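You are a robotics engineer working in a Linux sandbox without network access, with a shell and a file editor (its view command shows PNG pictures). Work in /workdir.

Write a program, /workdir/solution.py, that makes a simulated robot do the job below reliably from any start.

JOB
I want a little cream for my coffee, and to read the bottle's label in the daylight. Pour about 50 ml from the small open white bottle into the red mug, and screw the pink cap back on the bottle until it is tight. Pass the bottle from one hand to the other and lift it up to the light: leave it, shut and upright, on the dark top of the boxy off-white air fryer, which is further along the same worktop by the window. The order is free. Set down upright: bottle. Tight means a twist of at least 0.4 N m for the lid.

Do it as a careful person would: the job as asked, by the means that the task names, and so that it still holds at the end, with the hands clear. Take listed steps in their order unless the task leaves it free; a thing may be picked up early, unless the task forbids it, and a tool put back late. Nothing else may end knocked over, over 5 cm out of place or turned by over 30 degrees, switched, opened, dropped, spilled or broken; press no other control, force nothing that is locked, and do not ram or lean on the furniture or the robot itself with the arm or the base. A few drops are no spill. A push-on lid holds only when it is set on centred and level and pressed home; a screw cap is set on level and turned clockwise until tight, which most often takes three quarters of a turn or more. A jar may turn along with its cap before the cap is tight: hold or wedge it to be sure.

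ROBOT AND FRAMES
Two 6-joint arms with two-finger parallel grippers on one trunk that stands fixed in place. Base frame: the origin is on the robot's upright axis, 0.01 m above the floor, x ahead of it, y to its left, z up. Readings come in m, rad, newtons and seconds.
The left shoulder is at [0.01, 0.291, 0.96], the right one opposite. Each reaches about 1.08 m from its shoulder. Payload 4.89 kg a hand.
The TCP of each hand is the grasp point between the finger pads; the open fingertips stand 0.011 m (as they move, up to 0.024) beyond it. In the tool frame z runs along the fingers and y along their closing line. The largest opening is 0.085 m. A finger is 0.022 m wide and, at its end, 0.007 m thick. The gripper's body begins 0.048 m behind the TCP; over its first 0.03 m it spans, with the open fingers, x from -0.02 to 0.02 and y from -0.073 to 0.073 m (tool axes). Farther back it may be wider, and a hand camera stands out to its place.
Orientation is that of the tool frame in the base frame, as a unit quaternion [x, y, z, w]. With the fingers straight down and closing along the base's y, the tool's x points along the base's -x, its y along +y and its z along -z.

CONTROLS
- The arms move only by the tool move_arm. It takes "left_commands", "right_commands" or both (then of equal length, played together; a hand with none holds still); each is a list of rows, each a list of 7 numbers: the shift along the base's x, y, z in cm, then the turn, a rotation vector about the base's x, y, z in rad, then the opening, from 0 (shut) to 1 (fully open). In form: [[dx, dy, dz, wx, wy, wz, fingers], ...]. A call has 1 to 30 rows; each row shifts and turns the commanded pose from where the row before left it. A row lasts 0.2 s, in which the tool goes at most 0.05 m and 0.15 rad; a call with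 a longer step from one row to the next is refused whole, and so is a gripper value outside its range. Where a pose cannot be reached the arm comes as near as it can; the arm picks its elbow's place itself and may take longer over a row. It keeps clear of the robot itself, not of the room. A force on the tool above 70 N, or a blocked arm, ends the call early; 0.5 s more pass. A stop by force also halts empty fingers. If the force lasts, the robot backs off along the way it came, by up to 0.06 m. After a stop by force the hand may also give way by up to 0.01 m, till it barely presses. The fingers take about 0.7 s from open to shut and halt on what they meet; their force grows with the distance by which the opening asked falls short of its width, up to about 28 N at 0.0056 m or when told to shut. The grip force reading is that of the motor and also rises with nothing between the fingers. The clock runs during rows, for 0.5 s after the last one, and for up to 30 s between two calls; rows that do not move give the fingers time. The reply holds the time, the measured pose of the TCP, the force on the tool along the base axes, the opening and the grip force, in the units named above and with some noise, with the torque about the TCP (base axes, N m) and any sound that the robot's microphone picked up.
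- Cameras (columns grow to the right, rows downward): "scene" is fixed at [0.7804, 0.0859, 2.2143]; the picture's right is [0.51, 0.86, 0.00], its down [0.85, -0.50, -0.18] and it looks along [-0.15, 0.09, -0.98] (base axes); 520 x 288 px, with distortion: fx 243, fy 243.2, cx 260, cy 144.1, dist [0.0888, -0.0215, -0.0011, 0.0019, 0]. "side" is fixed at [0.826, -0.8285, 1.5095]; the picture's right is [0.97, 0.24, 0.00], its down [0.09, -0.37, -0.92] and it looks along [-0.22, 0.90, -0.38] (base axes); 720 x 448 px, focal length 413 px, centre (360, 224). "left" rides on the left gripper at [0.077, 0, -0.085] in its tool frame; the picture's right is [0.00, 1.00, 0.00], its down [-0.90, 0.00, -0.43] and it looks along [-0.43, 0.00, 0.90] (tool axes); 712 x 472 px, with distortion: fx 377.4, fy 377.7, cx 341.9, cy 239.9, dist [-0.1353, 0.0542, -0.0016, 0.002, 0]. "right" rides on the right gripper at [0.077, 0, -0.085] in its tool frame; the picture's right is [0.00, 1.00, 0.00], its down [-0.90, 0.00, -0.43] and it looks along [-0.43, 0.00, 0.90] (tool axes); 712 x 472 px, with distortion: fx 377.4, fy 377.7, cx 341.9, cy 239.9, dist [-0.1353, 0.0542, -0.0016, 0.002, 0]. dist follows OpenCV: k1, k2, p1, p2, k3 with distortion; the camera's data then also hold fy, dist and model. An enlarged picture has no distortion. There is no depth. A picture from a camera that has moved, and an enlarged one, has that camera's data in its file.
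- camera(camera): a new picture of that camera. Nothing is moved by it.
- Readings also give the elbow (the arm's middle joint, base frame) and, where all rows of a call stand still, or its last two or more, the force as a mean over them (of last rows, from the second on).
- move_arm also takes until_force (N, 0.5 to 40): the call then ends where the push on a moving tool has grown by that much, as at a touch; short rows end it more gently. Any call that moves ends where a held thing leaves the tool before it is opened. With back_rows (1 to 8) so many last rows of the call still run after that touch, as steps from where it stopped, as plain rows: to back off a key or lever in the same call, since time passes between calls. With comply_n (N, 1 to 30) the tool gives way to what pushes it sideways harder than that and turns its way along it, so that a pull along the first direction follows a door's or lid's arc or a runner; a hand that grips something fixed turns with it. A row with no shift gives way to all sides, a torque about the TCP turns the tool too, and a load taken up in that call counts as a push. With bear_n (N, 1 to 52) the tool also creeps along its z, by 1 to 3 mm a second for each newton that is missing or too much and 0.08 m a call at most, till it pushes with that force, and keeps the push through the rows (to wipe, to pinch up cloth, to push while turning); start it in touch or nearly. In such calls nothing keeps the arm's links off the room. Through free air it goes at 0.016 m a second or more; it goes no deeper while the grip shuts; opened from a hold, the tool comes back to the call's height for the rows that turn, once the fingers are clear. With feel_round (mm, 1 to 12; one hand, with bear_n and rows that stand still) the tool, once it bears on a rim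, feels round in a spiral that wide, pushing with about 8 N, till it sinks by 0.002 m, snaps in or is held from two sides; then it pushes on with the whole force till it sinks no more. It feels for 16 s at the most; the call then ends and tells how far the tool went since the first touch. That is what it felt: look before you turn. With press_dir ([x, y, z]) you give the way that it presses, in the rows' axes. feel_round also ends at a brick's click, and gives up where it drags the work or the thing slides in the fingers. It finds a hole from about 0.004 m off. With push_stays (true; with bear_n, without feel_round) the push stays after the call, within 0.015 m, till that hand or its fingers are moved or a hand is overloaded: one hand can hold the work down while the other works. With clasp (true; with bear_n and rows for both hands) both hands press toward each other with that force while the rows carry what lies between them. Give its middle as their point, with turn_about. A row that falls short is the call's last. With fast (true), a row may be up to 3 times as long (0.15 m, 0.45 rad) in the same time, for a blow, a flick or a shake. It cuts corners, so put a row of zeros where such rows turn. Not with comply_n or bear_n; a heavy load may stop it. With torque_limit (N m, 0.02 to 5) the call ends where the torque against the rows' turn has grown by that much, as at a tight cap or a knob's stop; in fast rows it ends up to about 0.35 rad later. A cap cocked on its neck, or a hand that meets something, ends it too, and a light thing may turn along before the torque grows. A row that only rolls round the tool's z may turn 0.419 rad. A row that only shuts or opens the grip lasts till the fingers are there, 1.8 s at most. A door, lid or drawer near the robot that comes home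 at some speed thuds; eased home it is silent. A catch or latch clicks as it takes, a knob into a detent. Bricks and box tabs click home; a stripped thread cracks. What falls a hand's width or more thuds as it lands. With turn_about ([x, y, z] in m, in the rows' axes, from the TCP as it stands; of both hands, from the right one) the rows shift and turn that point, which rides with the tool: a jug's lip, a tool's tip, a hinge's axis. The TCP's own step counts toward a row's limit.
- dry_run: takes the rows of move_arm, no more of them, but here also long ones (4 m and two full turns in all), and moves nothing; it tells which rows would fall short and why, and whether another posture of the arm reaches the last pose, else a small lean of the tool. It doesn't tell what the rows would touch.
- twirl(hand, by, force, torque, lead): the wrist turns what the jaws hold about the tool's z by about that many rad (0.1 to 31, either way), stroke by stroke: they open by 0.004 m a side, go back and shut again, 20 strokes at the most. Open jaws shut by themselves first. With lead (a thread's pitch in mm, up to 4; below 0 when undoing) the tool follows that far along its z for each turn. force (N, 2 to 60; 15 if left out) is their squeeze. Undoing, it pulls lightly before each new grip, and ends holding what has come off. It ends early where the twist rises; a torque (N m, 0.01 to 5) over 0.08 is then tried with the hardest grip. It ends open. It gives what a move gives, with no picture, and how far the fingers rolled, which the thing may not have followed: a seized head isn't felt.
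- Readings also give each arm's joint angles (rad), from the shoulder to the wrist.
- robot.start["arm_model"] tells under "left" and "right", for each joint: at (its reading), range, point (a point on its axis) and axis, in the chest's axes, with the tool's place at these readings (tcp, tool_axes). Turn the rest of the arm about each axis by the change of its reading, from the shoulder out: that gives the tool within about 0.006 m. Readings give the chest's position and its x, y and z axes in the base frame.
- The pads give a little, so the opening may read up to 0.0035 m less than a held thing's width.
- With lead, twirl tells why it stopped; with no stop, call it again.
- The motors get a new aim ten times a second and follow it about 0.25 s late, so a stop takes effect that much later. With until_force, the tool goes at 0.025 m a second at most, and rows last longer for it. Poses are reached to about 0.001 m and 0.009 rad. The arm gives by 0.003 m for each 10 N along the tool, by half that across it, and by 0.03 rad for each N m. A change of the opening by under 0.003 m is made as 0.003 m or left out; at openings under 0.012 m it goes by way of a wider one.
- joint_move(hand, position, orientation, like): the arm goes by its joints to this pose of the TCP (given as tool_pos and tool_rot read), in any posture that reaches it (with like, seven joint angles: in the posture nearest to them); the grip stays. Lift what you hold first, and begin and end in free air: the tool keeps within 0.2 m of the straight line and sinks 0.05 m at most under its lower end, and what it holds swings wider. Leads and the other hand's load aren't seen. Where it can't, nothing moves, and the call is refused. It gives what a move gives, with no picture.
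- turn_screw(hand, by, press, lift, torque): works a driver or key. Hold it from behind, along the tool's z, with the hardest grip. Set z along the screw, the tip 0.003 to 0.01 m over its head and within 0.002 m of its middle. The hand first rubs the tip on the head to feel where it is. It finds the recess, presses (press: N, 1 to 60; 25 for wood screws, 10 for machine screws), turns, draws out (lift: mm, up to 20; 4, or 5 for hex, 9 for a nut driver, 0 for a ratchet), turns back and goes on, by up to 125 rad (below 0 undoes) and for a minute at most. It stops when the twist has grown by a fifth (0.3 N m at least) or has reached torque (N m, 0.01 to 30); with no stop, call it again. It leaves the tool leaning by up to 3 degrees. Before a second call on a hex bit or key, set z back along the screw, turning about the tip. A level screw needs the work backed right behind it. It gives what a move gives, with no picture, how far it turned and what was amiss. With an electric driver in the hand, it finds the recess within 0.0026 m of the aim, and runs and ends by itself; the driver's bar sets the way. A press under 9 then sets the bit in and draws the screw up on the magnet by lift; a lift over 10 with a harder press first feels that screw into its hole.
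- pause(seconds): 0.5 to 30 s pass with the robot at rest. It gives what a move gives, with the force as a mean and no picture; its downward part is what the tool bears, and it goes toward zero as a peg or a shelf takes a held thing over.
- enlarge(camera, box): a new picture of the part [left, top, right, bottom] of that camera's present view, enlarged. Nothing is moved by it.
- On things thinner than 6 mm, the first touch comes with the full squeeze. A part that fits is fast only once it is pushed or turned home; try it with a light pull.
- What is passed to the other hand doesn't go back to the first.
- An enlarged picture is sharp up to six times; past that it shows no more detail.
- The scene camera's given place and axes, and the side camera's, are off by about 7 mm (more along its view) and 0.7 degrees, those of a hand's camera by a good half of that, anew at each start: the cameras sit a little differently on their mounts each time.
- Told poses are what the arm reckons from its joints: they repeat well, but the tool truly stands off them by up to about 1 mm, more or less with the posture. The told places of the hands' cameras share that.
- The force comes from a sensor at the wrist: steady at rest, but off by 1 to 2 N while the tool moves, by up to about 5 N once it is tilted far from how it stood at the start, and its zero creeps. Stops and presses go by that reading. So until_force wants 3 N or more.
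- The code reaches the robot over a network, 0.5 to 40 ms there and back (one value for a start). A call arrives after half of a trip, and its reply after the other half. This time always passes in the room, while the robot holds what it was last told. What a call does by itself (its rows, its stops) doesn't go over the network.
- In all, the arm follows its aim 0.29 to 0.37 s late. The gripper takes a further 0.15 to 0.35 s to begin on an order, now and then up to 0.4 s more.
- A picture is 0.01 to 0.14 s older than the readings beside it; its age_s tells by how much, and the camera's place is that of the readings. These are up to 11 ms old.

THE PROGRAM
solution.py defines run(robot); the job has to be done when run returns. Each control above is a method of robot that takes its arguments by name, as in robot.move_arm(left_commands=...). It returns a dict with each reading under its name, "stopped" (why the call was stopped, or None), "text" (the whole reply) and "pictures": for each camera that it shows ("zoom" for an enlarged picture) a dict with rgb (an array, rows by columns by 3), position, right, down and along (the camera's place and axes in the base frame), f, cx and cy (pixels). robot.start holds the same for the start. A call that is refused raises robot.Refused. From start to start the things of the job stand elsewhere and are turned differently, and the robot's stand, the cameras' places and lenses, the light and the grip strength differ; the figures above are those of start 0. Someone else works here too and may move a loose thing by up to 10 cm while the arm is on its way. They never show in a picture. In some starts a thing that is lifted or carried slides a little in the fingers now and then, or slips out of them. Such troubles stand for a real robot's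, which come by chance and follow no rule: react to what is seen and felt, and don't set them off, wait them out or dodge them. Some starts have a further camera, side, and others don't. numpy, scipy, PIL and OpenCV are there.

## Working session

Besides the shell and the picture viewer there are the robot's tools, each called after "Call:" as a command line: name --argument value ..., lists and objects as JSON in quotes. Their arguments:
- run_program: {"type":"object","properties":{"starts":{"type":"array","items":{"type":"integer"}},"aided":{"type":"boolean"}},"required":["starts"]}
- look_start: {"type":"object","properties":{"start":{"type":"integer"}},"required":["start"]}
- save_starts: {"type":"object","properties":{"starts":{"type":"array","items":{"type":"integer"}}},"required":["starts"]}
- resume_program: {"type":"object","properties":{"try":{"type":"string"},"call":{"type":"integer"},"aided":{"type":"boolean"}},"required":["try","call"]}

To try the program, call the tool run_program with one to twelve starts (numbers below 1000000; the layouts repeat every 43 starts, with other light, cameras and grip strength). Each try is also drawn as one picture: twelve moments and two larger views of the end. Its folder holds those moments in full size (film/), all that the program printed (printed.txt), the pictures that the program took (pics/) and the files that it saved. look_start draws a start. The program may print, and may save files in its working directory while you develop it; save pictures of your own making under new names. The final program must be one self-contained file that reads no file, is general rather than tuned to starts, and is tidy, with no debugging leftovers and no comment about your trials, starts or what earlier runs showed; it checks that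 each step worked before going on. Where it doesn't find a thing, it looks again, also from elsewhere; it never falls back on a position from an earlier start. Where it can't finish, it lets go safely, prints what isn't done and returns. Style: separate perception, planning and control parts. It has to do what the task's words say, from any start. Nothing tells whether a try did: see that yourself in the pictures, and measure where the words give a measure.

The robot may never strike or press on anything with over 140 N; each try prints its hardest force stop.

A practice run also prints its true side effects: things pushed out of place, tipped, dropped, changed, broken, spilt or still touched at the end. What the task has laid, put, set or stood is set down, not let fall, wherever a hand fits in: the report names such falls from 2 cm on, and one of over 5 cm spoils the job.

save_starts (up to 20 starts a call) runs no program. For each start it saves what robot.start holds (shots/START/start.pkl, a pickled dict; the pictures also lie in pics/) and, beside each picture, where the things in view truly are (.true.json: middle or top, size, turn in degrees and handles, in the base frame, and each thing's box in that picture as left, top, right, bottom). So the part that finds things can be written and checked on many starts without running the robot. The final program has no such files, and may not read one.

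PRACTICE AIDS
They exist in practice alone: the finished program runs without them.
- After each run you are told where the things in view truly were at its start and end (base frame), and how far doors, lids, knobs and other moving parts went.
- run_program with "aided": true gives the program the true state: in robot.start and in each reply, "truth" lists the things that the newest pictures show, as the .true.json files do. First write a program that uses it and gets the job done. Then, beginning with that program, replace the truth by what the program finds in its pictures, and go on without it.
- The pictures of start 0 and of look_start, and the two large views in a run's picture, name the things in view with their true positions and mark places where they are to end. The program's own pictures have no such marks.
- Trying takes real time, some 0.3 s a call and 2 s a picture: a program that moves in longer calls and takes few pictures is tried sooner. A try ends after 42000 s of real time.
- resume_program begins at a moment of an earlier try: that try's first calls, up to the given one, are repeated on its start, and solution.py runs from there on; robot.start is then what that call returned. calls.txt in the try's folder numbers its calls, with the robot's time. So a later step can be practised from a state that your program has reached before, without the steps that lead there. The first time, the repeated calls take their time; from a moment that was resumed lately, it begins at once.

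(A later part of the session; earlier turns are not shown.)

```bash
cd /workdir && wc -l dev/parts/* 2>/dev/null; ls dev; cat dev/build.sh
```

```text
  119 dev/parts/p1.py
  252 dev/parts/p2a.py
  164 dev/parts/p2b.py
   84 dev/parts/p3a.py
  307 dev/parts/p3b.py
  156 dev/parts/p4a.py
  286 dev/parts/p4b.py
  309 dev/parts/p4c.py
 1677 total
build.sh
dbg.py
dims.py
e1.py
e10.py
e2.py
e3.py
e4.py
e5.py
e6.py
e7.py
e8.py
e9.py
ed.py
layouts.pkl
lib0.py
mont.py
parts
rel.py
slips.py
summ.py
t_cal.py
t_cal2.py
t_find.py
t_fry.py
t_gauge.py
t_held.py
t_plan.py
t_relay.py
util.py
#!/bin/bash
# build.sh [final] [extra files]
cd /workdir
python3 - "$@" <<'PY'
import sys,glob
s='\n\n\n'.join(open(f).read().strip('\n') for f in sorted(glob.glob('dev/parts/p*.py')))+'\n'
if sys.argv[1:2]!=['final']: s+=''.join(open(f).read() for f in ['dev/dbg.py']+sys.argv[1:])
open('solution.py','w').write(s);compile(s,'s','exec');exec(s,{})
PY
```

```bash
cd /workdir && cat dev/parts/p1.py dev/parts/p2a.py
```

```text
"""Pour 50 ml of cream into the mug, pass the bottle to the other hand, screw its cap on and
stand it on the air fryer.

The file has four parts: geometry, perception, planning and control. Poses are 4 x 4 matrices
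in the base frame; a thing's own frame has its origin in the middle of its foot and z up.
"""
import copy
from collections import namedtuple

import cv2
import numpy as np
from scipy import ndimage
from scipy.spatial import cKDTree
from scipy.spatial.transform import Rotation

# ======================================================================================
# Geometry
# ======================================================================================

UP = np.array([0.0, 0.0, 1.0])
DEG = np.pi / 180

# Sizes of the things in m; a profile lists (height, radius).
BOTTLE_HEIGHT, BOTTLE_RADIUS, NECK_RADIUS, HEEL_ROUNDING = 0.158, 0.030, 0.016, 0.005
BOTTLE_PROFILE = ((0.0, 0.025), (0.006, BOTTLE_RADIUS), (0.0925, BOTTLE_RADIUS),
                  (0.138, NECK_RADIUS), (BOTTLE_HEIGHT, NECK_RADIUS))
COLLAR_HEIGHT, COLLAR_RADIUS, COLLAR_ROUNDING = 0.141, 0.019, 0.0011
CAP_HEIGHT, CAP_RADIUS, CAP_ROUNDING = 0.016, 0.019, 0.0023
CAP_RESTING, CAP_HOME = 0.1475, 0.145  # heights of its lower edge on the bottle, loose and screwed down
CAP_PROFILE = ((0.0, CAP_RADIUS), (CAP_HEIGHT, CAP_RADIUS))
MUG_HEIGHT, MUG_RADIUS, MUG_BORE, MUG_FLOOR = 0.092, 0.040, 0.036, 0.008
MUG_PROFILE = ((0.0, MUG_RADIUS), (MUG_HEIGHT, MUG_RADIUS))
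HANDLE_HEIGHT, HANDLE_REACH = 0.080, 0.073
HANDLE_LINE = np.array([(0.05, 0, 0.073), (0.056, 0, 0.073), (0.063, 0, 0.071), (0.067, 0, 0.062),
                        (0.067, 0, 0.05), (0.067, 0, 0.038)])
FRYER_HEIGHT, FRYER_SLAB = 0.300, 0.012
FRYER_BODY, FRYER_TOP = (0.140, 0.130), (0.125, 0.115)  # half the depth, half the width
WORKTOP_HEIGHT = 0.90  # the kitchen standard, as a first guess until it is measured
HEADROOM = 0.60  # from a worktop up to its wall cupboards


def unit(v):
    v = np.asarray(v, float)
    return v / np.maximum(np.linalg.norm(v, axis=-1, keepdims=True), 1e-12)


def heading(azimuth):
    return np.stack([np.cos(azimuth), np.sin(azimuth), np.zeros_like(azimuth)], axis=-1)


def azimuth_of(v):
    return float(np.arctan2(v[1], v[0]))


def turn(rotvec):
    return Rotation.from_rotvec(rotvec).as_matrix()


def pose(position=(0, 0, 0), axes=None):
    matrix = np.eye(4)
    matrix[:3, 3] = position
    if axes is not None:
        matrix[:3, :3] = axes
    return matrix


def inverse(frame):
    return pose(-frame[:3, :3].T @ frame[:3, 3], frame[:3, :3].T)


def carry(frame, points):
    """Points given in a frame, expressed in that frame's parent."""
    return np.asarray(points, float) @ frame[:3, :3].T + frame[:3, 3]


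def shifted(frame, shift):
    return pose(shift) @ frame


def nudged(frame, change):
    """A pose moved by a shift and a rotation vector in its own axes."""
    return frame @ pose(change[:3], turn(change[3:]))


def backed(tool, distance):
    """The tool pose drawn back along its fingers."""
    return tool @ pose((0, 0, -distance))


def difference(start, end):
    """The shift and the rotation vector that lead from one pose to another."""
    return end[:3, 3] - start[:3, 3], Rotation.from_matrix(end[:3, :3] @ start[:3, :3].T).as_rotvec()


def between(start, end, step, angle):
    """Evenly spaced poses on the straight way to the end pose, which is included."""
    shift, rotvec = difference(start, end)
    count = int(max(1, np.ceil(np.linalg.norm(shift) / step), np.ceil(np.linalg.norm(rotvec) / angle)))
    return [pose(start[:3, 3] + shift * k / count, turn(rotvec * k / count) @ start[:3, :3])
            for k in range(1, count + 1)]


def pointing(azimuth, pitch, roll=0.0):
    """Tool axes with the fingers along an azimuth and pitched down; unrolled, the camera is on top."""
    z = np.cos(pitch) * heading(azimuth) - np.sin(pitch) * UP
    y = heading(azimuth - np.pi / 2)
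    return np.column_stack([np.cross(y, z), y, z]) @ turn(roll * UP)


def swing(start, end):
    """The least rotation that takes one direction into another."""
    axis = np.cross(start, end)
    return turn(unit(axis) * np.arctan2(np.linalg.norm(axis), start @ end))


def lean(frame):
    return float(np.arccos(np.clip(frame[2, 2], -1, 1)))


# ======================================================================================
# Perception: pictures, outlines of the things, and fitting the one to the other
# ======================================================================================

LIGHT, PINK, RED, DARK = range(4)
MOUNT_SPREAD = np.repeat([0.004, 0.4 * DEG], 3)  # how far a hand camera may sit from its told place
Edges = namedtuple("Edges", "points tangents outward colours")
Trace = namedtuple("Trace", "points normals pixels found noise expected")
Sighting = namedtuple("Sighting", "frame quality")


def ramp(value, low, high):
    return np.clip((value - low) / (high - low), 0, 1)


def sample(image, pixels):
    """The image's values at any array of pixel places; zero outside it."""
    flat = np.clip(pixels.reshape(-1, 2) - 0.5, -9, 9000).astype(np.float32)
    padded = np.zeros((-(-len(flat) // 512) * 512 or 512, 2), np.float32)
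    padded[:len(flat)] = flat
    values = cv2.remap(image, padded.reshape(-1, 512, 2), None, cv2.INTER_LINEAR)
    return values.reshape(len(padded), -1)[:len(flat)].reshape(pixels.shape[:-1] + image.shape[2:])


class Picture:
    """A picture with its camera model and with maps of the colours that matter here."""

    def __init__(self, data):
        self.rgb = np.asarray(data["rgb"], np.float32)
        self.size = np.array(self.rgb.shape[1::-1])
        self.focal = np.array([data["f"], data.get("fy", data["f"])])
        self.centre = np.array([data["cx"], data["cy"]])
        self.dist = np.asarray(data.get("dist", np.zeros(5)), float)
        axes = np.column_stack([data["right"], data["down"], data["along"]])
        self.told = self.frame = pose(data["position"], Rotation.from_matrix(axes).as_matrix())
        self.error = np.zeros(6)
        r, g, b = np.moveaxis(np.log(cv2.GaussianBlur(self.rgb, (0, 0), 0.6) + 12), -1, 0)
        ruddy, bluish = r - g + 0.5 * (b - g), b - g + 0.5 * (r - g)
        light = np.minimum(np.minimum(r, g), b) / 0.4
        pink = ramp(np.minimum(np.minimum(ruddy, bluish), r - g), 0.08, 0.40) * ramp(b - g, -0.1, 0.08)
        red = ramp(np.minimum(ruddy, r - g), 0.22, 0.55) * ramp(g - b, -0.22, -0.08)
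        self.colours = np.dstack([light, pink, red, (b - 2 * r) / 0.6]).astype(np.float32)
        wood = (r - g > 0.15) & (r - b > 0.55) & (ruddy < 0.45) & (ruddy > -0.22)
        patches, _ = ndimage.label(cv2.erode(wood.astype(np.uint8), np.ones((5, 5), np.uint8)))
        self.wood = ((patches > 0) & (np.bincount(patches.ravel())[patches] > 0.01 * patches.size)).astype(np.uint8)

    def mounted(self, error):
        """The same picture with the camera's mount corrected by a shift and a small turn."""
        other = copy.copy(self)
        other.error, other.frame = error, nudged(self.told, error)
        return other

    @property
    def eye(self):
        return self.frame[:3, 3]

    def project(self, points):
        local = carry(inverse(self.frame), points)
        depth = np.maximum(local[..., 2], 1e-4)
        x, y = np.clip(local[..., 0] / depth, -9, 9), np.clip(local[..., 1] / depth, -9, 9)
        k1, k2, p1, p2, k3 = self.dist
        r2 = x * x + y * y
        gain = 1 + r2 * (k1 + r2 * (k2 + r2 * k3))
        bent = np.stack([x * gain + 2 * p1 * x * y + p2 * (r2 + 2 * x * x),
                         y * gain + 2 * p2 * x * y + p1 * (r2 + 2 * y * y)], axis=-1)
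        return self.centre + self.focal * bent

    def shows(self, pixels, margin=1.0):
        return np.all((pixels > margin) & (pixels < self.size - margin), axis=-1)

    def scale_at(self, point):
        """Pixels per metre at a point."""
        return self.focal[0] / max((point - self.eye) @ self.frame[:3, 2], 0.03)


def bead(eye, radius, height, rounding, facing, colour, count=48):
    """The contour of a rounded circular edge. `facing` spans its normals: 0 is outward, 90 up."""
    radial = heading(np.linspace(0, 2 * np.pi, count, endpoint=False))
    centres, tangents = radius * radial + height * UP, np.cross(UP, radial)
    normals = unit(np.cross(tangents, centres - eye))
    normals *= np.sign(np.sum(normals * radial, axis=1))[:, None]
    rise = np.arcsin(np.clip(normals[:, 2], -1, 1)) / DEG
    keep = (rise >= facing[0]) & (rise <= facing[1])
    return Edges((centres + rounding * normals)[keep], tangents[keep], normals[keep], np.full(keep.sum(), colour))


def inner_rim(eye, radius, height, colour, count=48):
    """The inner border of a coloured ring."""
    edges = bead(eye, radius, height, 0.0, (-90, 90), colour, count)
    return edges._replace(outward=-edges.outward)


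def flanks(eye, low, high, colour, count):
    """The two straight contours of a cone or cylinder between two (height, radius) places."""
    slope = (high[1] - low[1]) / (high[0] - low[0])
    share = (low[1] + slope * (eye[2] - low[0])) / max(np.hypot(eye[0], eye[1]), 1e-6)
    sides = np.array([-1, 1]) * np.arccos(share) if abs(share) < 1 else np.zeros(0)
    radial = heading(np.repeat(azimuth_of(eye) + sides, count))
    heights = np.tile(np.linspace(low[0], high[0], count + 2)[1:-1], len(sides))[:, None]
    points = radial * (low[1] + slope * (heights - low[0])) + heights * UP
    return Edges(points, unit(slope * radial + UP), unit(radial - slope * UP), np.full(len(points), colour))


def joined(*parts):
    return Edges(*(np.concatenate(column) for column in zip(*parts)))


def chosen(edges, which):
    return Edges(*(column[which] for column in edges))


def hidden(points, eye, profile, margin):
    """Which points lie behind a turned body, grown by a margin; all in the body's frame."""
    heights, radii = np.transpose(profile)
    along = np.concatenate([np.arange(0.001, 0.03, 0.001), np.arange(0.03, 0.25, 0.003)])
    way = points[:, None] + unit(eye - points)[:, None] * along[:, None]
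    radius = np.interp(way[..., 2], heights, radii + margin, left=-1, right=-1)
    return np.any(np.hypot(way[..., 0], way[..., 1]) < radius, axis=1)


def bottle_outline(eye):
    _, heel, shoulder, throat, mouth = BOTTLE_PROFILE
    edges = joined(flanks(eye, heel, shoulder, LIGHT, 16), flanks(eye, shoulder, throat, LIGHT, 10),
                   flanks(eye, throat, mouth, LIGHT, 3),
                   bead(eye, BOTTLE_RADIUS - HEEL_ROUNDING, HEEL_ROUNDING, HEEL_ROUNDING, (-90, 0), LIGHT, 24),
                   bead(eye, NECK_RADIUS, BOTTLE_HEIGHT, 0.0, (0, 90), LIGHT, 16),
                   bead(eye, COLLAR_RADIUS - COLLAR_ROUNDING, COLLAR_HEIGHT, COLLAR_ROUNDING, (-90, 90), PINK),
                   inner_rim(eye, NECK_RADIUS, COLLAR_HEIGHT + COLLAR_ROUNDING, PINK))
    return chosen(edges, ~hidden(edges.points, eye, BOTTLE_PROFILE, -0.0003))


def cap_outline(eye):
    return joined(flanks(eye, (0.0, CAP_RADIUS), (CAP_HEIGHT, CAP_RADIUS), PINK, 3),
                  bead(eye, CAP_RADIUS - CAP_ROUNDING, CAP_HEIGHT - CAP_ROUNDING, CAP_ROUNDING, (0, 90), PINK),
                  bead(eye, CAP_RADIUS, 0.0, 0.0, (-90, 0), PINK))


def shut_bottle_outline(eye):
    lift = CAP_HOME * UP
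    body, cap = bottle_outline(eye), cap_outline(eye - lift)
    return joined(chosen(body, ~hidden(body.points - lift, eye - lift, CAP_PROFILE, 0.001)),
                  cap._replace(points=cap.points + lift))


def mug_outline(eye):
    return joined(flanks(eye, (MUG_HEIGHT / 2, MUG_RADIUS), (MUG_HEIGHT, MUG_RADIUS), RED, 6),
                  bead(eye, MUG_RADIUS, MUG_HEIGHT, 0.0, (0, 90), RED, 60),
                  inner_rim(eye, MUG_BORE, MUG_HEIGHT, RED, 72))


def fryer_outline(eye):
    """The border of the dark slab on top of the fryer, whose x runs from its front to its back."""
    outward = heading(np.repeat(np.arange(4) * np.pi / 2, 9))
    tangents = np.cross(UP, outward)
    border = (outward + tangents * np.tile(np.linspace(-0.8, 0.8, 9), 4)[:, None]) * (*FRYER_TOP, 0)
    facing = np.sum((eye - border) * outward, axis=1) > 0
    border[:, 2] = FRYER_HEIGHT - np.where(facing, FRYER_SLAB, 0.002)
    return Edges(border, tangents, outward, np.full(len(border), DARK))


# A thing goes by its outline.
BOTTLE, SHUT_BOTTLE, CAP, MUG, FRYER = bottle_outline, shut_bottle_outline, cap_outline, mug_outline, fryer_outline


def image_normals(picture, frame, edges):
    """The edges' places in the picture and the directions there that lead out of the thing."""
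    pixels = picture.project(carry(frame, edges.points))
    along = picture.project(carry(frame, edges.points + 1e-4 * edges.tangents)) - pixels
    out = picture.project(carry(frame, edges.points + 1e-4 * edges.outward)) - pixels
    normals = unit(along[:, ::-1] * (1, -1))
    return pixels, normals * np.sign(np.sum(normals * out, axis=1))[:, None]


def trace(picture, outline, frame, reach):
    """Seek the real edge across each point of the outline, no farther off than `reach` metres."""
    edges = outline(carry(inverse(frame), picture.eye))
    pixels, normals = image_normals(picture, frame, edges)
    inside = picture.shows(pixels, 4)
    points, pixels, normals, colours = edges.points[inside], pixels[inside], normals[inside], edges.colours[inside]
    scale = picture.scale_at(carry(frame, edges.points.mean(axis=0)))
    span, side = int(2 * max(2.5, reach * scale)), int(2 * np.clip(0.0008 * scale, 1.5, 4))
    offsets = 0.5 * np.arange(-span - side, span + side + 1)
    places = pixels[:, None] + normals[:, None] * offsets[:, None]
    rows = np.arange(len(points))
    rgb, colour = sample(picture.rgb, places), sample(picture.colours, places)[rows, :, colours]
    valid = picture.shows(places)
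    slope = np.linalg.norm(ndimage.gaussian_filter1d(rgb, 1.5, axis=1, order=1), axis=2)[:, side:-side]
    match = np.clip(colour[:, :-2 * side] - colour[:, 2 * side:], 0, 1) * valid[:, :-2 * side] * valid[:, 2 * side:]
    offsets = offsets[side:-side]
    peaks = np.zeros_like(slope, bool)
    peaks[:, 1:-1] = (slope[:, 1:-1] >= slope[:, :-2]) & (slope[:, 1:-1] > slope[:, 2:])
    score = peaks * (match > 0.2) * match * np.sqrt(slope) * np.exp(-0.7 * (2 * offsets / span) ** 2)
    best = np.clip(score.argmax(axis=1), 1, len(offsets) - 2)
    before, at, after = (slope[rows, best + k] for k in (-1, 0, 1))
    fine = 0.25 * (after - before) / np.maximum(2 * at - before - after, 1e-6)
    return Trace(points, normals, pixels + normals * (offsets[best] + fine)[:, None], score[rows, best] > 0.3,
                 noise=0.4 + 0.0001 * scale, expected=max(len(points), 0.6 * len(edges.points)))


def fit(views, spread, reaches, traces=None):
    """Adjust unknowns so that outlines lie on the pictures' edges.

    `views` maps the unknowns to a list of (picture, outline, pose); they start at zero and are
    expected within `spread`. Edges are sought anew for each reach, after any `traces` given.
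    Gives the unknowns, and for each view the share of the outline that lies on an edge.
    """
    def misses(x):
        return [np.sum((picture.project(carry(frame, t.points)) - t.pixels) * t.normals, axis=1)[t.found] / t.noise
                for (picture, _, frame), t in zip(views(x * spread), traces)]

    def improved(x, tolerances):
        for tolerance in tolerances:
            miss = np.concatenate(misses(x))
            slopes = np.column_stack([np.concatenate(misses(x + 1e-3 * e)) - miss for e in np.eye(len(x))]) / 1e-3
            weighted = slopes.T / (1 + (miss / tolerance) ** 2) ** 2 / 4
            x = x - np.linalg.solve(weighted @ slopes + np.eye(len(x)), weighted @ miss + x)
        return x

    x = improved(np.zeros(len(spread)), (100, 20, 8, 4) if traces else ())
    for reach in reaches:
        traces = [trace(*view, reach) for view in views(x * spread)]
        x = improved(x, (8, 4, 2) if reach > reaches[-1] else (2, 1.2, 1.2))
    return x * spread, [np.sum(np.abs(miss) < 2.2) / t.expected for miss, t in zip(misses(x), traces)]


def refine(picture, outline, frame, spread, reach):
    """A thing's pose fitted to a picture. `spread` holds shifts and turns in the thing's own axes."""
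    x, shares = fit(lambda x: [(picture, outline, nudged(frame, x))], spread, (reach, reach / 2, reach / 4))
    return Sighting(nudged(frame, x), shares[0])


def contrast(picture, outline, frame, shifts, width):
    """For each shift of a pose, how well the colours on the outline's two sides agree with the thing."""
    edges = outline(carry(inverse(frame), picture.eye))
    if not len(edges.points):
        return np.zeros(len(shifts))
    edges = chosen(edges, slice(None, None, 1 + len(edges.points) // 70))
    _, normals = image_normals(picture, frame, edges)
    points = carry(frame, edges.points)
    pixels = picture.project(points + shifts[:, None])
    across = normals * max(1.2, width * picture.scale_at(points.mean(axis=0)))
    step = sample(picture.colours, pixels - across) - sample(picture.colours, pixels + across)
    seen = picture.shows(pixels - across) & picture.shows(pixels + across)
    return np.mean(np.clip(step[:, np.arange(len(points)), edges.colours], -0.3, 1) * seen, axis=1)


def square(reach, step):
    """Level shifts that cover a square."""
    line = np.arange(-round(reach / step), round(reach / step) + 1) * step
    return np.array([(x, y, 0.0) for x in line for y in line])
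```

```bash
cd /workdir && cat dev/parts/p2b.py dev/parts/p3a.py
```

```text
def candidates(picture, outline, guesses, shifts, step):
    """The few most promising of some guessed poses, each tried with all the shifts."""
    ranked = []
    for guess in guesses:
        scores = contrast(picture, outline, guess, shifts, 0.6 * step)
        ranked.append((scores.max(), shifted(guess, shifts[scores.argmax()])))
    ranked.sort(key=lambda entry: -entry[0])
    return [frame for score, frame in ranked[:4] if score > max(0.08, 0.6 * ranked[0][0])]


def best_of(sightings):
    return max(sightings, key=lambda sighting: sighting.quality, default=Sighting(None, 0.0))


def search(picture, outline, guesses, shifts, step, spread):
    return best_of(refine(picture, outline, frame, spread, 1.5 * step)
                   for frame in candidates(picture, outline, guesses, shifts, step))


def find_near(picture, outline, frame, reach, leeway=0.001):
    """A standing thing within a level reach of a pose, whose height is right to within the leeway."""
    tile = min(2 * reach, 0.1)
    guesses = [shifted(frame, shift) for shift in square(reach - tile / 2, tile)]
    return search(picture, outline, guesses, square(tile / 2, 0.004), 0.004, (0.01, 0.01, leeway, 0, 0, 0))


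def find_anywhere(picture, outline, height):
    """A standing thing anywhere on the part of the worktop that a picture shows."""
    tile = 0.12
    tiles = height * UP + square(1.2, tile)
    on_wood = sample(picture.wood, picture.project(tiles[:, None] + square(0.09, 0.03))).any(axis=1)
    return search(picture, outline, [pose(place) for place in tiles[on_wood]], square(tile / 2, 0.005), 0.005,
                  (0.01, 0.01, 0.005, 0, 0, 0))


def find_fryer(picture, height):
    """The fryer anywhere in a picture that is taken from in front of it."""
    along = picture.frame[:3, 2]
    middle = picture.eye + along * (height + FRYER_HEIGHT - picture.eye[2]) / along[2] - FRYER_HEIGHT * UP
    yaws = azimuth_of(along) + np.arange(-40, 41, 8) * DEG
    return search(picture, FRYER, [pose(middle, turn(yaw * UP)) for yaw in yaws], square(0.4, 0.012), 0.012,
                  (0.02, 0.02, 0.008, 0.02, 0.02, 0.2))


def calibrate(sightings, height):
    """The error of a hand camera's mount, and the things' poses, from views of them from several sides.

    `sightings` lists (picture, outline, sighting). No poses are given where they do not agree.
    """
    if not sightings:
        return np.zeros(6), {}
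    pictures, outlines = (list(dict.fromkeys(entry[k] for entry in sightings)) for k in (0, 1))
    middles = [np.mean([s.frame[:2, 3] for _, o, s in sightings if o is outline], axis=0) for outline in outlines]
    shared = 7 + 2 * len(outlines)  # the unknowns after these are the arm's own small error at each picture

    def frames(x):
        return {outline: pose((*(middle + shift), height + x[6]))
                for outline, middle, shift in zip(outlines, middles, x[7:shared].reshape(-1, 2))}

    def views(x):
        mounted, poses = {picture: picture.mounted(x[:6]) for picture in pictures}, frames(x)
        offsets = dict(zip(pictures, x[shared:].reshape(-1, 3)))
        return [(mounted[picture], outline, shifted(poses[outline], offsets[picture]))
                for picture, outline, _ in sightings]

    spread = np.concatenate([MOUNT_SPREAD, np.full(shared - 6, 0.02), np.full(3 * len(pictures), 0.0005)])
    traces = [trace(picture, outline, sighting.frame, 0.0015) for picture, outline, sighting in sightings]
    x, shares = fit(views, spread, (), traces)
    agreed = np.abs(x[shared:]).max() < 0.003 and all(
        share > 0.6 * sighting.quality for share, (_, _, sighting) in zip(shares, sightings))
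    return x[:6], frames(x) if agreed else {}


def turned_by_handle(pictures, mug):
    """The mug's pose with its x toward the handle: where the pictures show red beside its body."""
    turns = [pose(axes=turn(azimuth * UP)) for azimuth in np.arange(0, 360, 4) * DEG]
    points = np.vstack([carry(frame, HANDLE_LINE) for frame in turns])
    votes = np.zeros(len(points))
    for picture in pictures:
        eye, pixels = carry(inverse(mug), picture.eye), picture.project(carry(mug, points))
        beside = ~hidden(points, eye, MUG_PROFILE, 0.002) & ~hidden(points, 2 * points - eye, MUG_PROFILE, 0.002)
        votes += (sample(picture.colours, pixels)[:, RED] - 0.2) * beside * picture.shows(pixels)
    return mug @ turns[votes.reshape(len(turns), -1).sum(axis=1).argmax()]


def map_worktop(pictures, middle):
    """The points over the worktop that may be taken up, and the places on it with room for the bottle.

    A point is free if some picture shows bare wood behind it, or behind a point under it.
    """
    places = (middle + square(0.5, 0.01)).reshape(101, 101, 3)
    points = places[:, :, None] + np.arange(0.0, 0.17, 0.01)[:, None] * UP
    taken = ~np.any([sample(picture.wood, picture.project(points)) for picture in pictures], axis=0)
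    cells_into = ndimage.distance_transform_edt
    on_worktop = cells_into(cells_into(taken[..., 0]) <= 12) > 14
    standing = np.logical_and.accumulate(taken, axis=2) & on_worktop[..., None]
    return points[standing], places[cells_into(~taken[..., 0]) > 3.5]


def find_held(picture, outline, tool, held):
    """The bottle's pose in a hand, where it may have slid along itself or tipped about the closing line."""
    def fitted(guess):
        x, shares = fit(lambda x: [(picture, outline, nudged(tool, x) @ guess)],
                        (0.004, 0.0015, 0.003, 0.01, 0.06, 0.015), (0.003, 0.0015, 0.00075))
        return Sighting(nudged(pose(), x) @ guess, shares[0])

    guesses = [tool @ pose(axes=turn((0, tip, 0))) @ held @ pose(slide * UP)
               for tip in np.arange(-15, 16, 3) * DEG for slide in np.arange(-0.06, 0.016, 0.015)]
    shifts = square(0.008, 0.002) @ np.array([(tool @ held)[:3, 2], 0.4 * tool[:3, 2], tool[:3, 1]])
    unchanged = fitted(held)
    slipped = [fitted(inverse(tool) @ frame) for frame in candidates(picture, outline, guesses, shifts, 0.002)]
    best = best_of(slipped)
    return best if best.quality > unchanged.quality + 0.1 else unchanged


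def align_camera(picture, outline, seen, known):
    """The mount error that accounts for seeing a thing at one pose while it is known to be at another."""
    return fit(lambda x: [(picture.mounted(x), outline, known)], MOUNT_SPREAD, (0.002, 0.0012),
               [trace(picture, outline, seen, 0.0015)])[0]


def find_held_cap(picture, tool, held):
    """The cap's pose in a hand, where it may have slid between the pads or tipped about its y, the closing line."""
    cap = tool @ held
    shifts = square(0.012, 0.001) @ tool[:3, [0, 2, 1]].T
    straight = search(picture, CAP, [cap], shifts, 0.001, (0.002, 0.002, 0.002, 0, 0, 0))
    tipped = search(picture, CAP, [nudged(cap, (0, 0, 0, 0, tip, 0)) for tip in (-0.15, -0.05, 0.05, 0.15)],
                    shifts, 0.001, (0.002, 0.002, 0.002, 0, 0.1, 0))
    best = tipped if tipped.quality > straight.quality and lean(inverse(cap) @ tipped.frame) > 2 * DEG else straight
    return best if best.frame is None else best._replace(frame=inverse(tool) @ best.frame)


def find_neck(pictures, bottle):
    """The bottle's pose and the camera's mount error, from pictures taken while the hand rolls above it."""
    first = search(pictures[0], BOTTLE, [shifted(bottle, drop * UP) for drop in np.arange(0.0, -0.02, -0.006)],
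                   square(0.015, 0.0015), 0.0015, np.repeat([0.003, 0.02], 3))
    error = pictures[0].error
    if first.frame is None:
        return first, error
    x, shares = fit(lambda x: [(p.mounted(error + x[:6]), BOTTLE, nudged(first.frame, x[6:])) for p in pictures],
                    np.concatenate([MOUNT_SPREAD / 4, np.repeat([0.003, 0.02], 3)]), (0.003, 0.0015, 0.0007))
    return Sighting(nudged(first.frame, x[6:]), min(shares)), error + x[:6]


def gauge_cream(picture, mug):
    """The millilitres in the mug, from the line along its far wall; None if no line stands out.

    Both the corner of the empty floor and the meniscus are darker below than above.
    """
    heights = np.arange(MUG_FLOOR - 0.004, MUG_FLOOR + 0.03, 0.0002)
    aside = np.linspace(-50, 50, 101) * DEG
    foot = mug[:3, 3] + MUG_BORE * heading(azimuth_of(mug[:3, 3] - picture.eye) + aside)
    pixels = picture.project(foot + heights[:, None, None] * UP)
    shown = picture.shows(pixels, 2).all(axis=0)
    if shown.sum() < 25:
        return None
    wall = np.log(sample(picture.rgb, pixels[:, shown]).mean(axis=2) + 12)
    rise = ndimage.gaussian_filter(wall, (2, 1.5), order=(1, 0))
    line = np.tanh((rise - ndimage.median_filter(rise, (25, 1))) / 0.03).mean(axis=1)
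    if line.max() < 0.15:
        return None
    return max(0.0, 1e6 * np.pi * MUG_BORE ** 2 * (heights[line.argmax()] - MUG_FLOOR))


# ======================================================================================
# Planning: what the arms reach, what is in their way, and the poses for each step
# ======================================================================================

SIDEWAYS, DOWNWARD = -1, 1  # the wrist's two postures, named after the grasps that they suit
CAMERA_PLACE = np.array([0.077, 0.0, -0.085])  # in the tool's frame


class Arm:
    """Closed-form kinematics of one arm, with its lengths taken from the robot's own model."""

    def __init__(self, start, side):
        model = start["arm_model"][side]
        points, axes = np.array(model["point"]) + start["chest position"], np.array(model["axis"])
        across = axes[1]
        self.base, self.sense, self.limits = points[0], np.sign(axes[0][2]), np.array(model["range"])
        self.upper = np.linalg.norm(np.cross(points[3] - points[1], across))
        self.fore = np.linalg.norm(np.cross(points[4] - points[3], across))
        self.offset = abs((points[5] - points[0]) @ across)
        self.crank = abs((points[6] - points[5]) @ axes[5])
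        self.hand = abs((np.add(model["tcp"], start["chest position"]) - points[5]) @ axes[6])

    def solve(self, tool, posture):
        """Joint angles and the places of the joints from elbow to hand; (None, None) out of reach."""
        fingers = tool[:3, 2]
        wrist = tool[:3, 3] - self.hand * fingers
        spoke = wrist - self.base
        if np.hypot(spoke[0], spoke[1]) < self.offset + 0.02:
            return None, None
        bearing = azimuth_of(spoke) - self.sense * np.arcsin(self.offset / np.hypot(spoke[0], spoke[1]))
        ahead, across = heading(bearing), heading(bearing + np.pi / 2)
        crank = posture * unit(np.cross(fingers, across))
        out, up = (spoke - self.crank * crank) @ np.column_stack([ahead, UP])
        cosine = (out ** 2 + up ** 2 - self.upper ** 2 - self.fore ** 2) / (2 * self.upper * self.fore)
        if abs(cosine) > 1:
            return None, None
        elbow = np.arccos(cosine)
        shoulder = np.arctan2(out, up) - np.arctan2(self.fore * np.sin(elbow), self.upper + self.fore * cosine)
        flex = shoulder + elbow + np.pi / 2 - np.arctan2(crank @ ahead, crank[2])
        angles = np.array([self.sense * bearing, shoulder, 0.0, elbow,
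                           (flex - self.limits[4, 0]) % (2 * np.pi) + self.limits[4, 0],
                           posture * np.arccos(np.clip(self.sense * fingers @ across, -1, 1)),
                           self.sense * np.arctan2(crank @ tool[:3, 1], -crank @ tool[:3, 0])])
        if np.any(angles < self.limits[:, 0]) or np.any(angles > self.limits[:, 1]):
            return None, None
        knuckle = wrist - self.crank * crank
        return angles, np.array([self.base + self.upper * (np.sin(shoulder) * ahead + np.cos(shoulder) * UP),
                                 knuckle - self.sense * self.offset * across, knuckle, wrist])

    def strain(self, angles):
        """Zero in a relaxed posture; grows near a joint's end, a straight elbow or a straight wrist."""
        slack = np.delete(np.minimum(angles - self.limits[:, 0], self.limits[:, 1] - angles), 2)
        return float(np.sum(ramp(slack, 0.2, 0.0) ** 2) * 4 + ramp(angles[3], 0.6, 0.0) ** 2 * 4
                     + ramp(abs(np.sin(angles[5])), 0.45, 0.0) ** 2 * 6)


def hand_spheres(gap):
    """Spheres (x, y, z, radius in the tool's frame) that cover the gripper and its camera."""
    finger = np.array([(0, gap / 2 + 0.001, 0.006, 0.011), (0, gap / 2 + 0.001, -0.010, 0.011),
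                       (0, gap / 2 + 0.006, -0.026, 0.013), (0, gap / 2 + 0.012, -0.045, 0.018),
                       (0, gap / 4 + 0.033, -0.068, 0.021), (0, 0.03, -0.09, 0.03)])
    body = [(0, 0, z, 0.04) for z in np.arange(-0.11, -0.29, -0.03)]
    fittings = [(-0.036, 0, -0.088, 0.021), (-0.036, 0, -0.106, 0.021), (0.081, 0, -0.096, 0.027)]
    return np.vstack([finger, finger * (1, -1, 1, 1), body, fittings])


def link_spheres(joints):
    """Spheres that cover the forearm and the wrist."""
    elbow, forearm, knuckle, wrist = joints
    centres = np.vstack([np.linspace(elbow, forearm, 6), np.linspace(forearm, knuckle, 3)[1:],
                         knuckle + 0.3 * (knuckle - wrist), (knuckle + wrist) / 2])
    return np.column_stack([centres, np.full(len(centres), 0.05)])


def placed(frame, spheres):
    return np.column_stack([carry(frame, spheres[:, :3]), spheres[:, 3]])


def view_pose(target, distance, azimuth, elevation, roll):
    """The tool pose from which the hand's camera looks at a target."""
    sight = pointing(azimuth, elevation, roll)
    return pose(target - distance * sight[:, 2], sight @ turn((0, 22 * DEG, 0))) @ pose(-CAMERA_PLACE)
```

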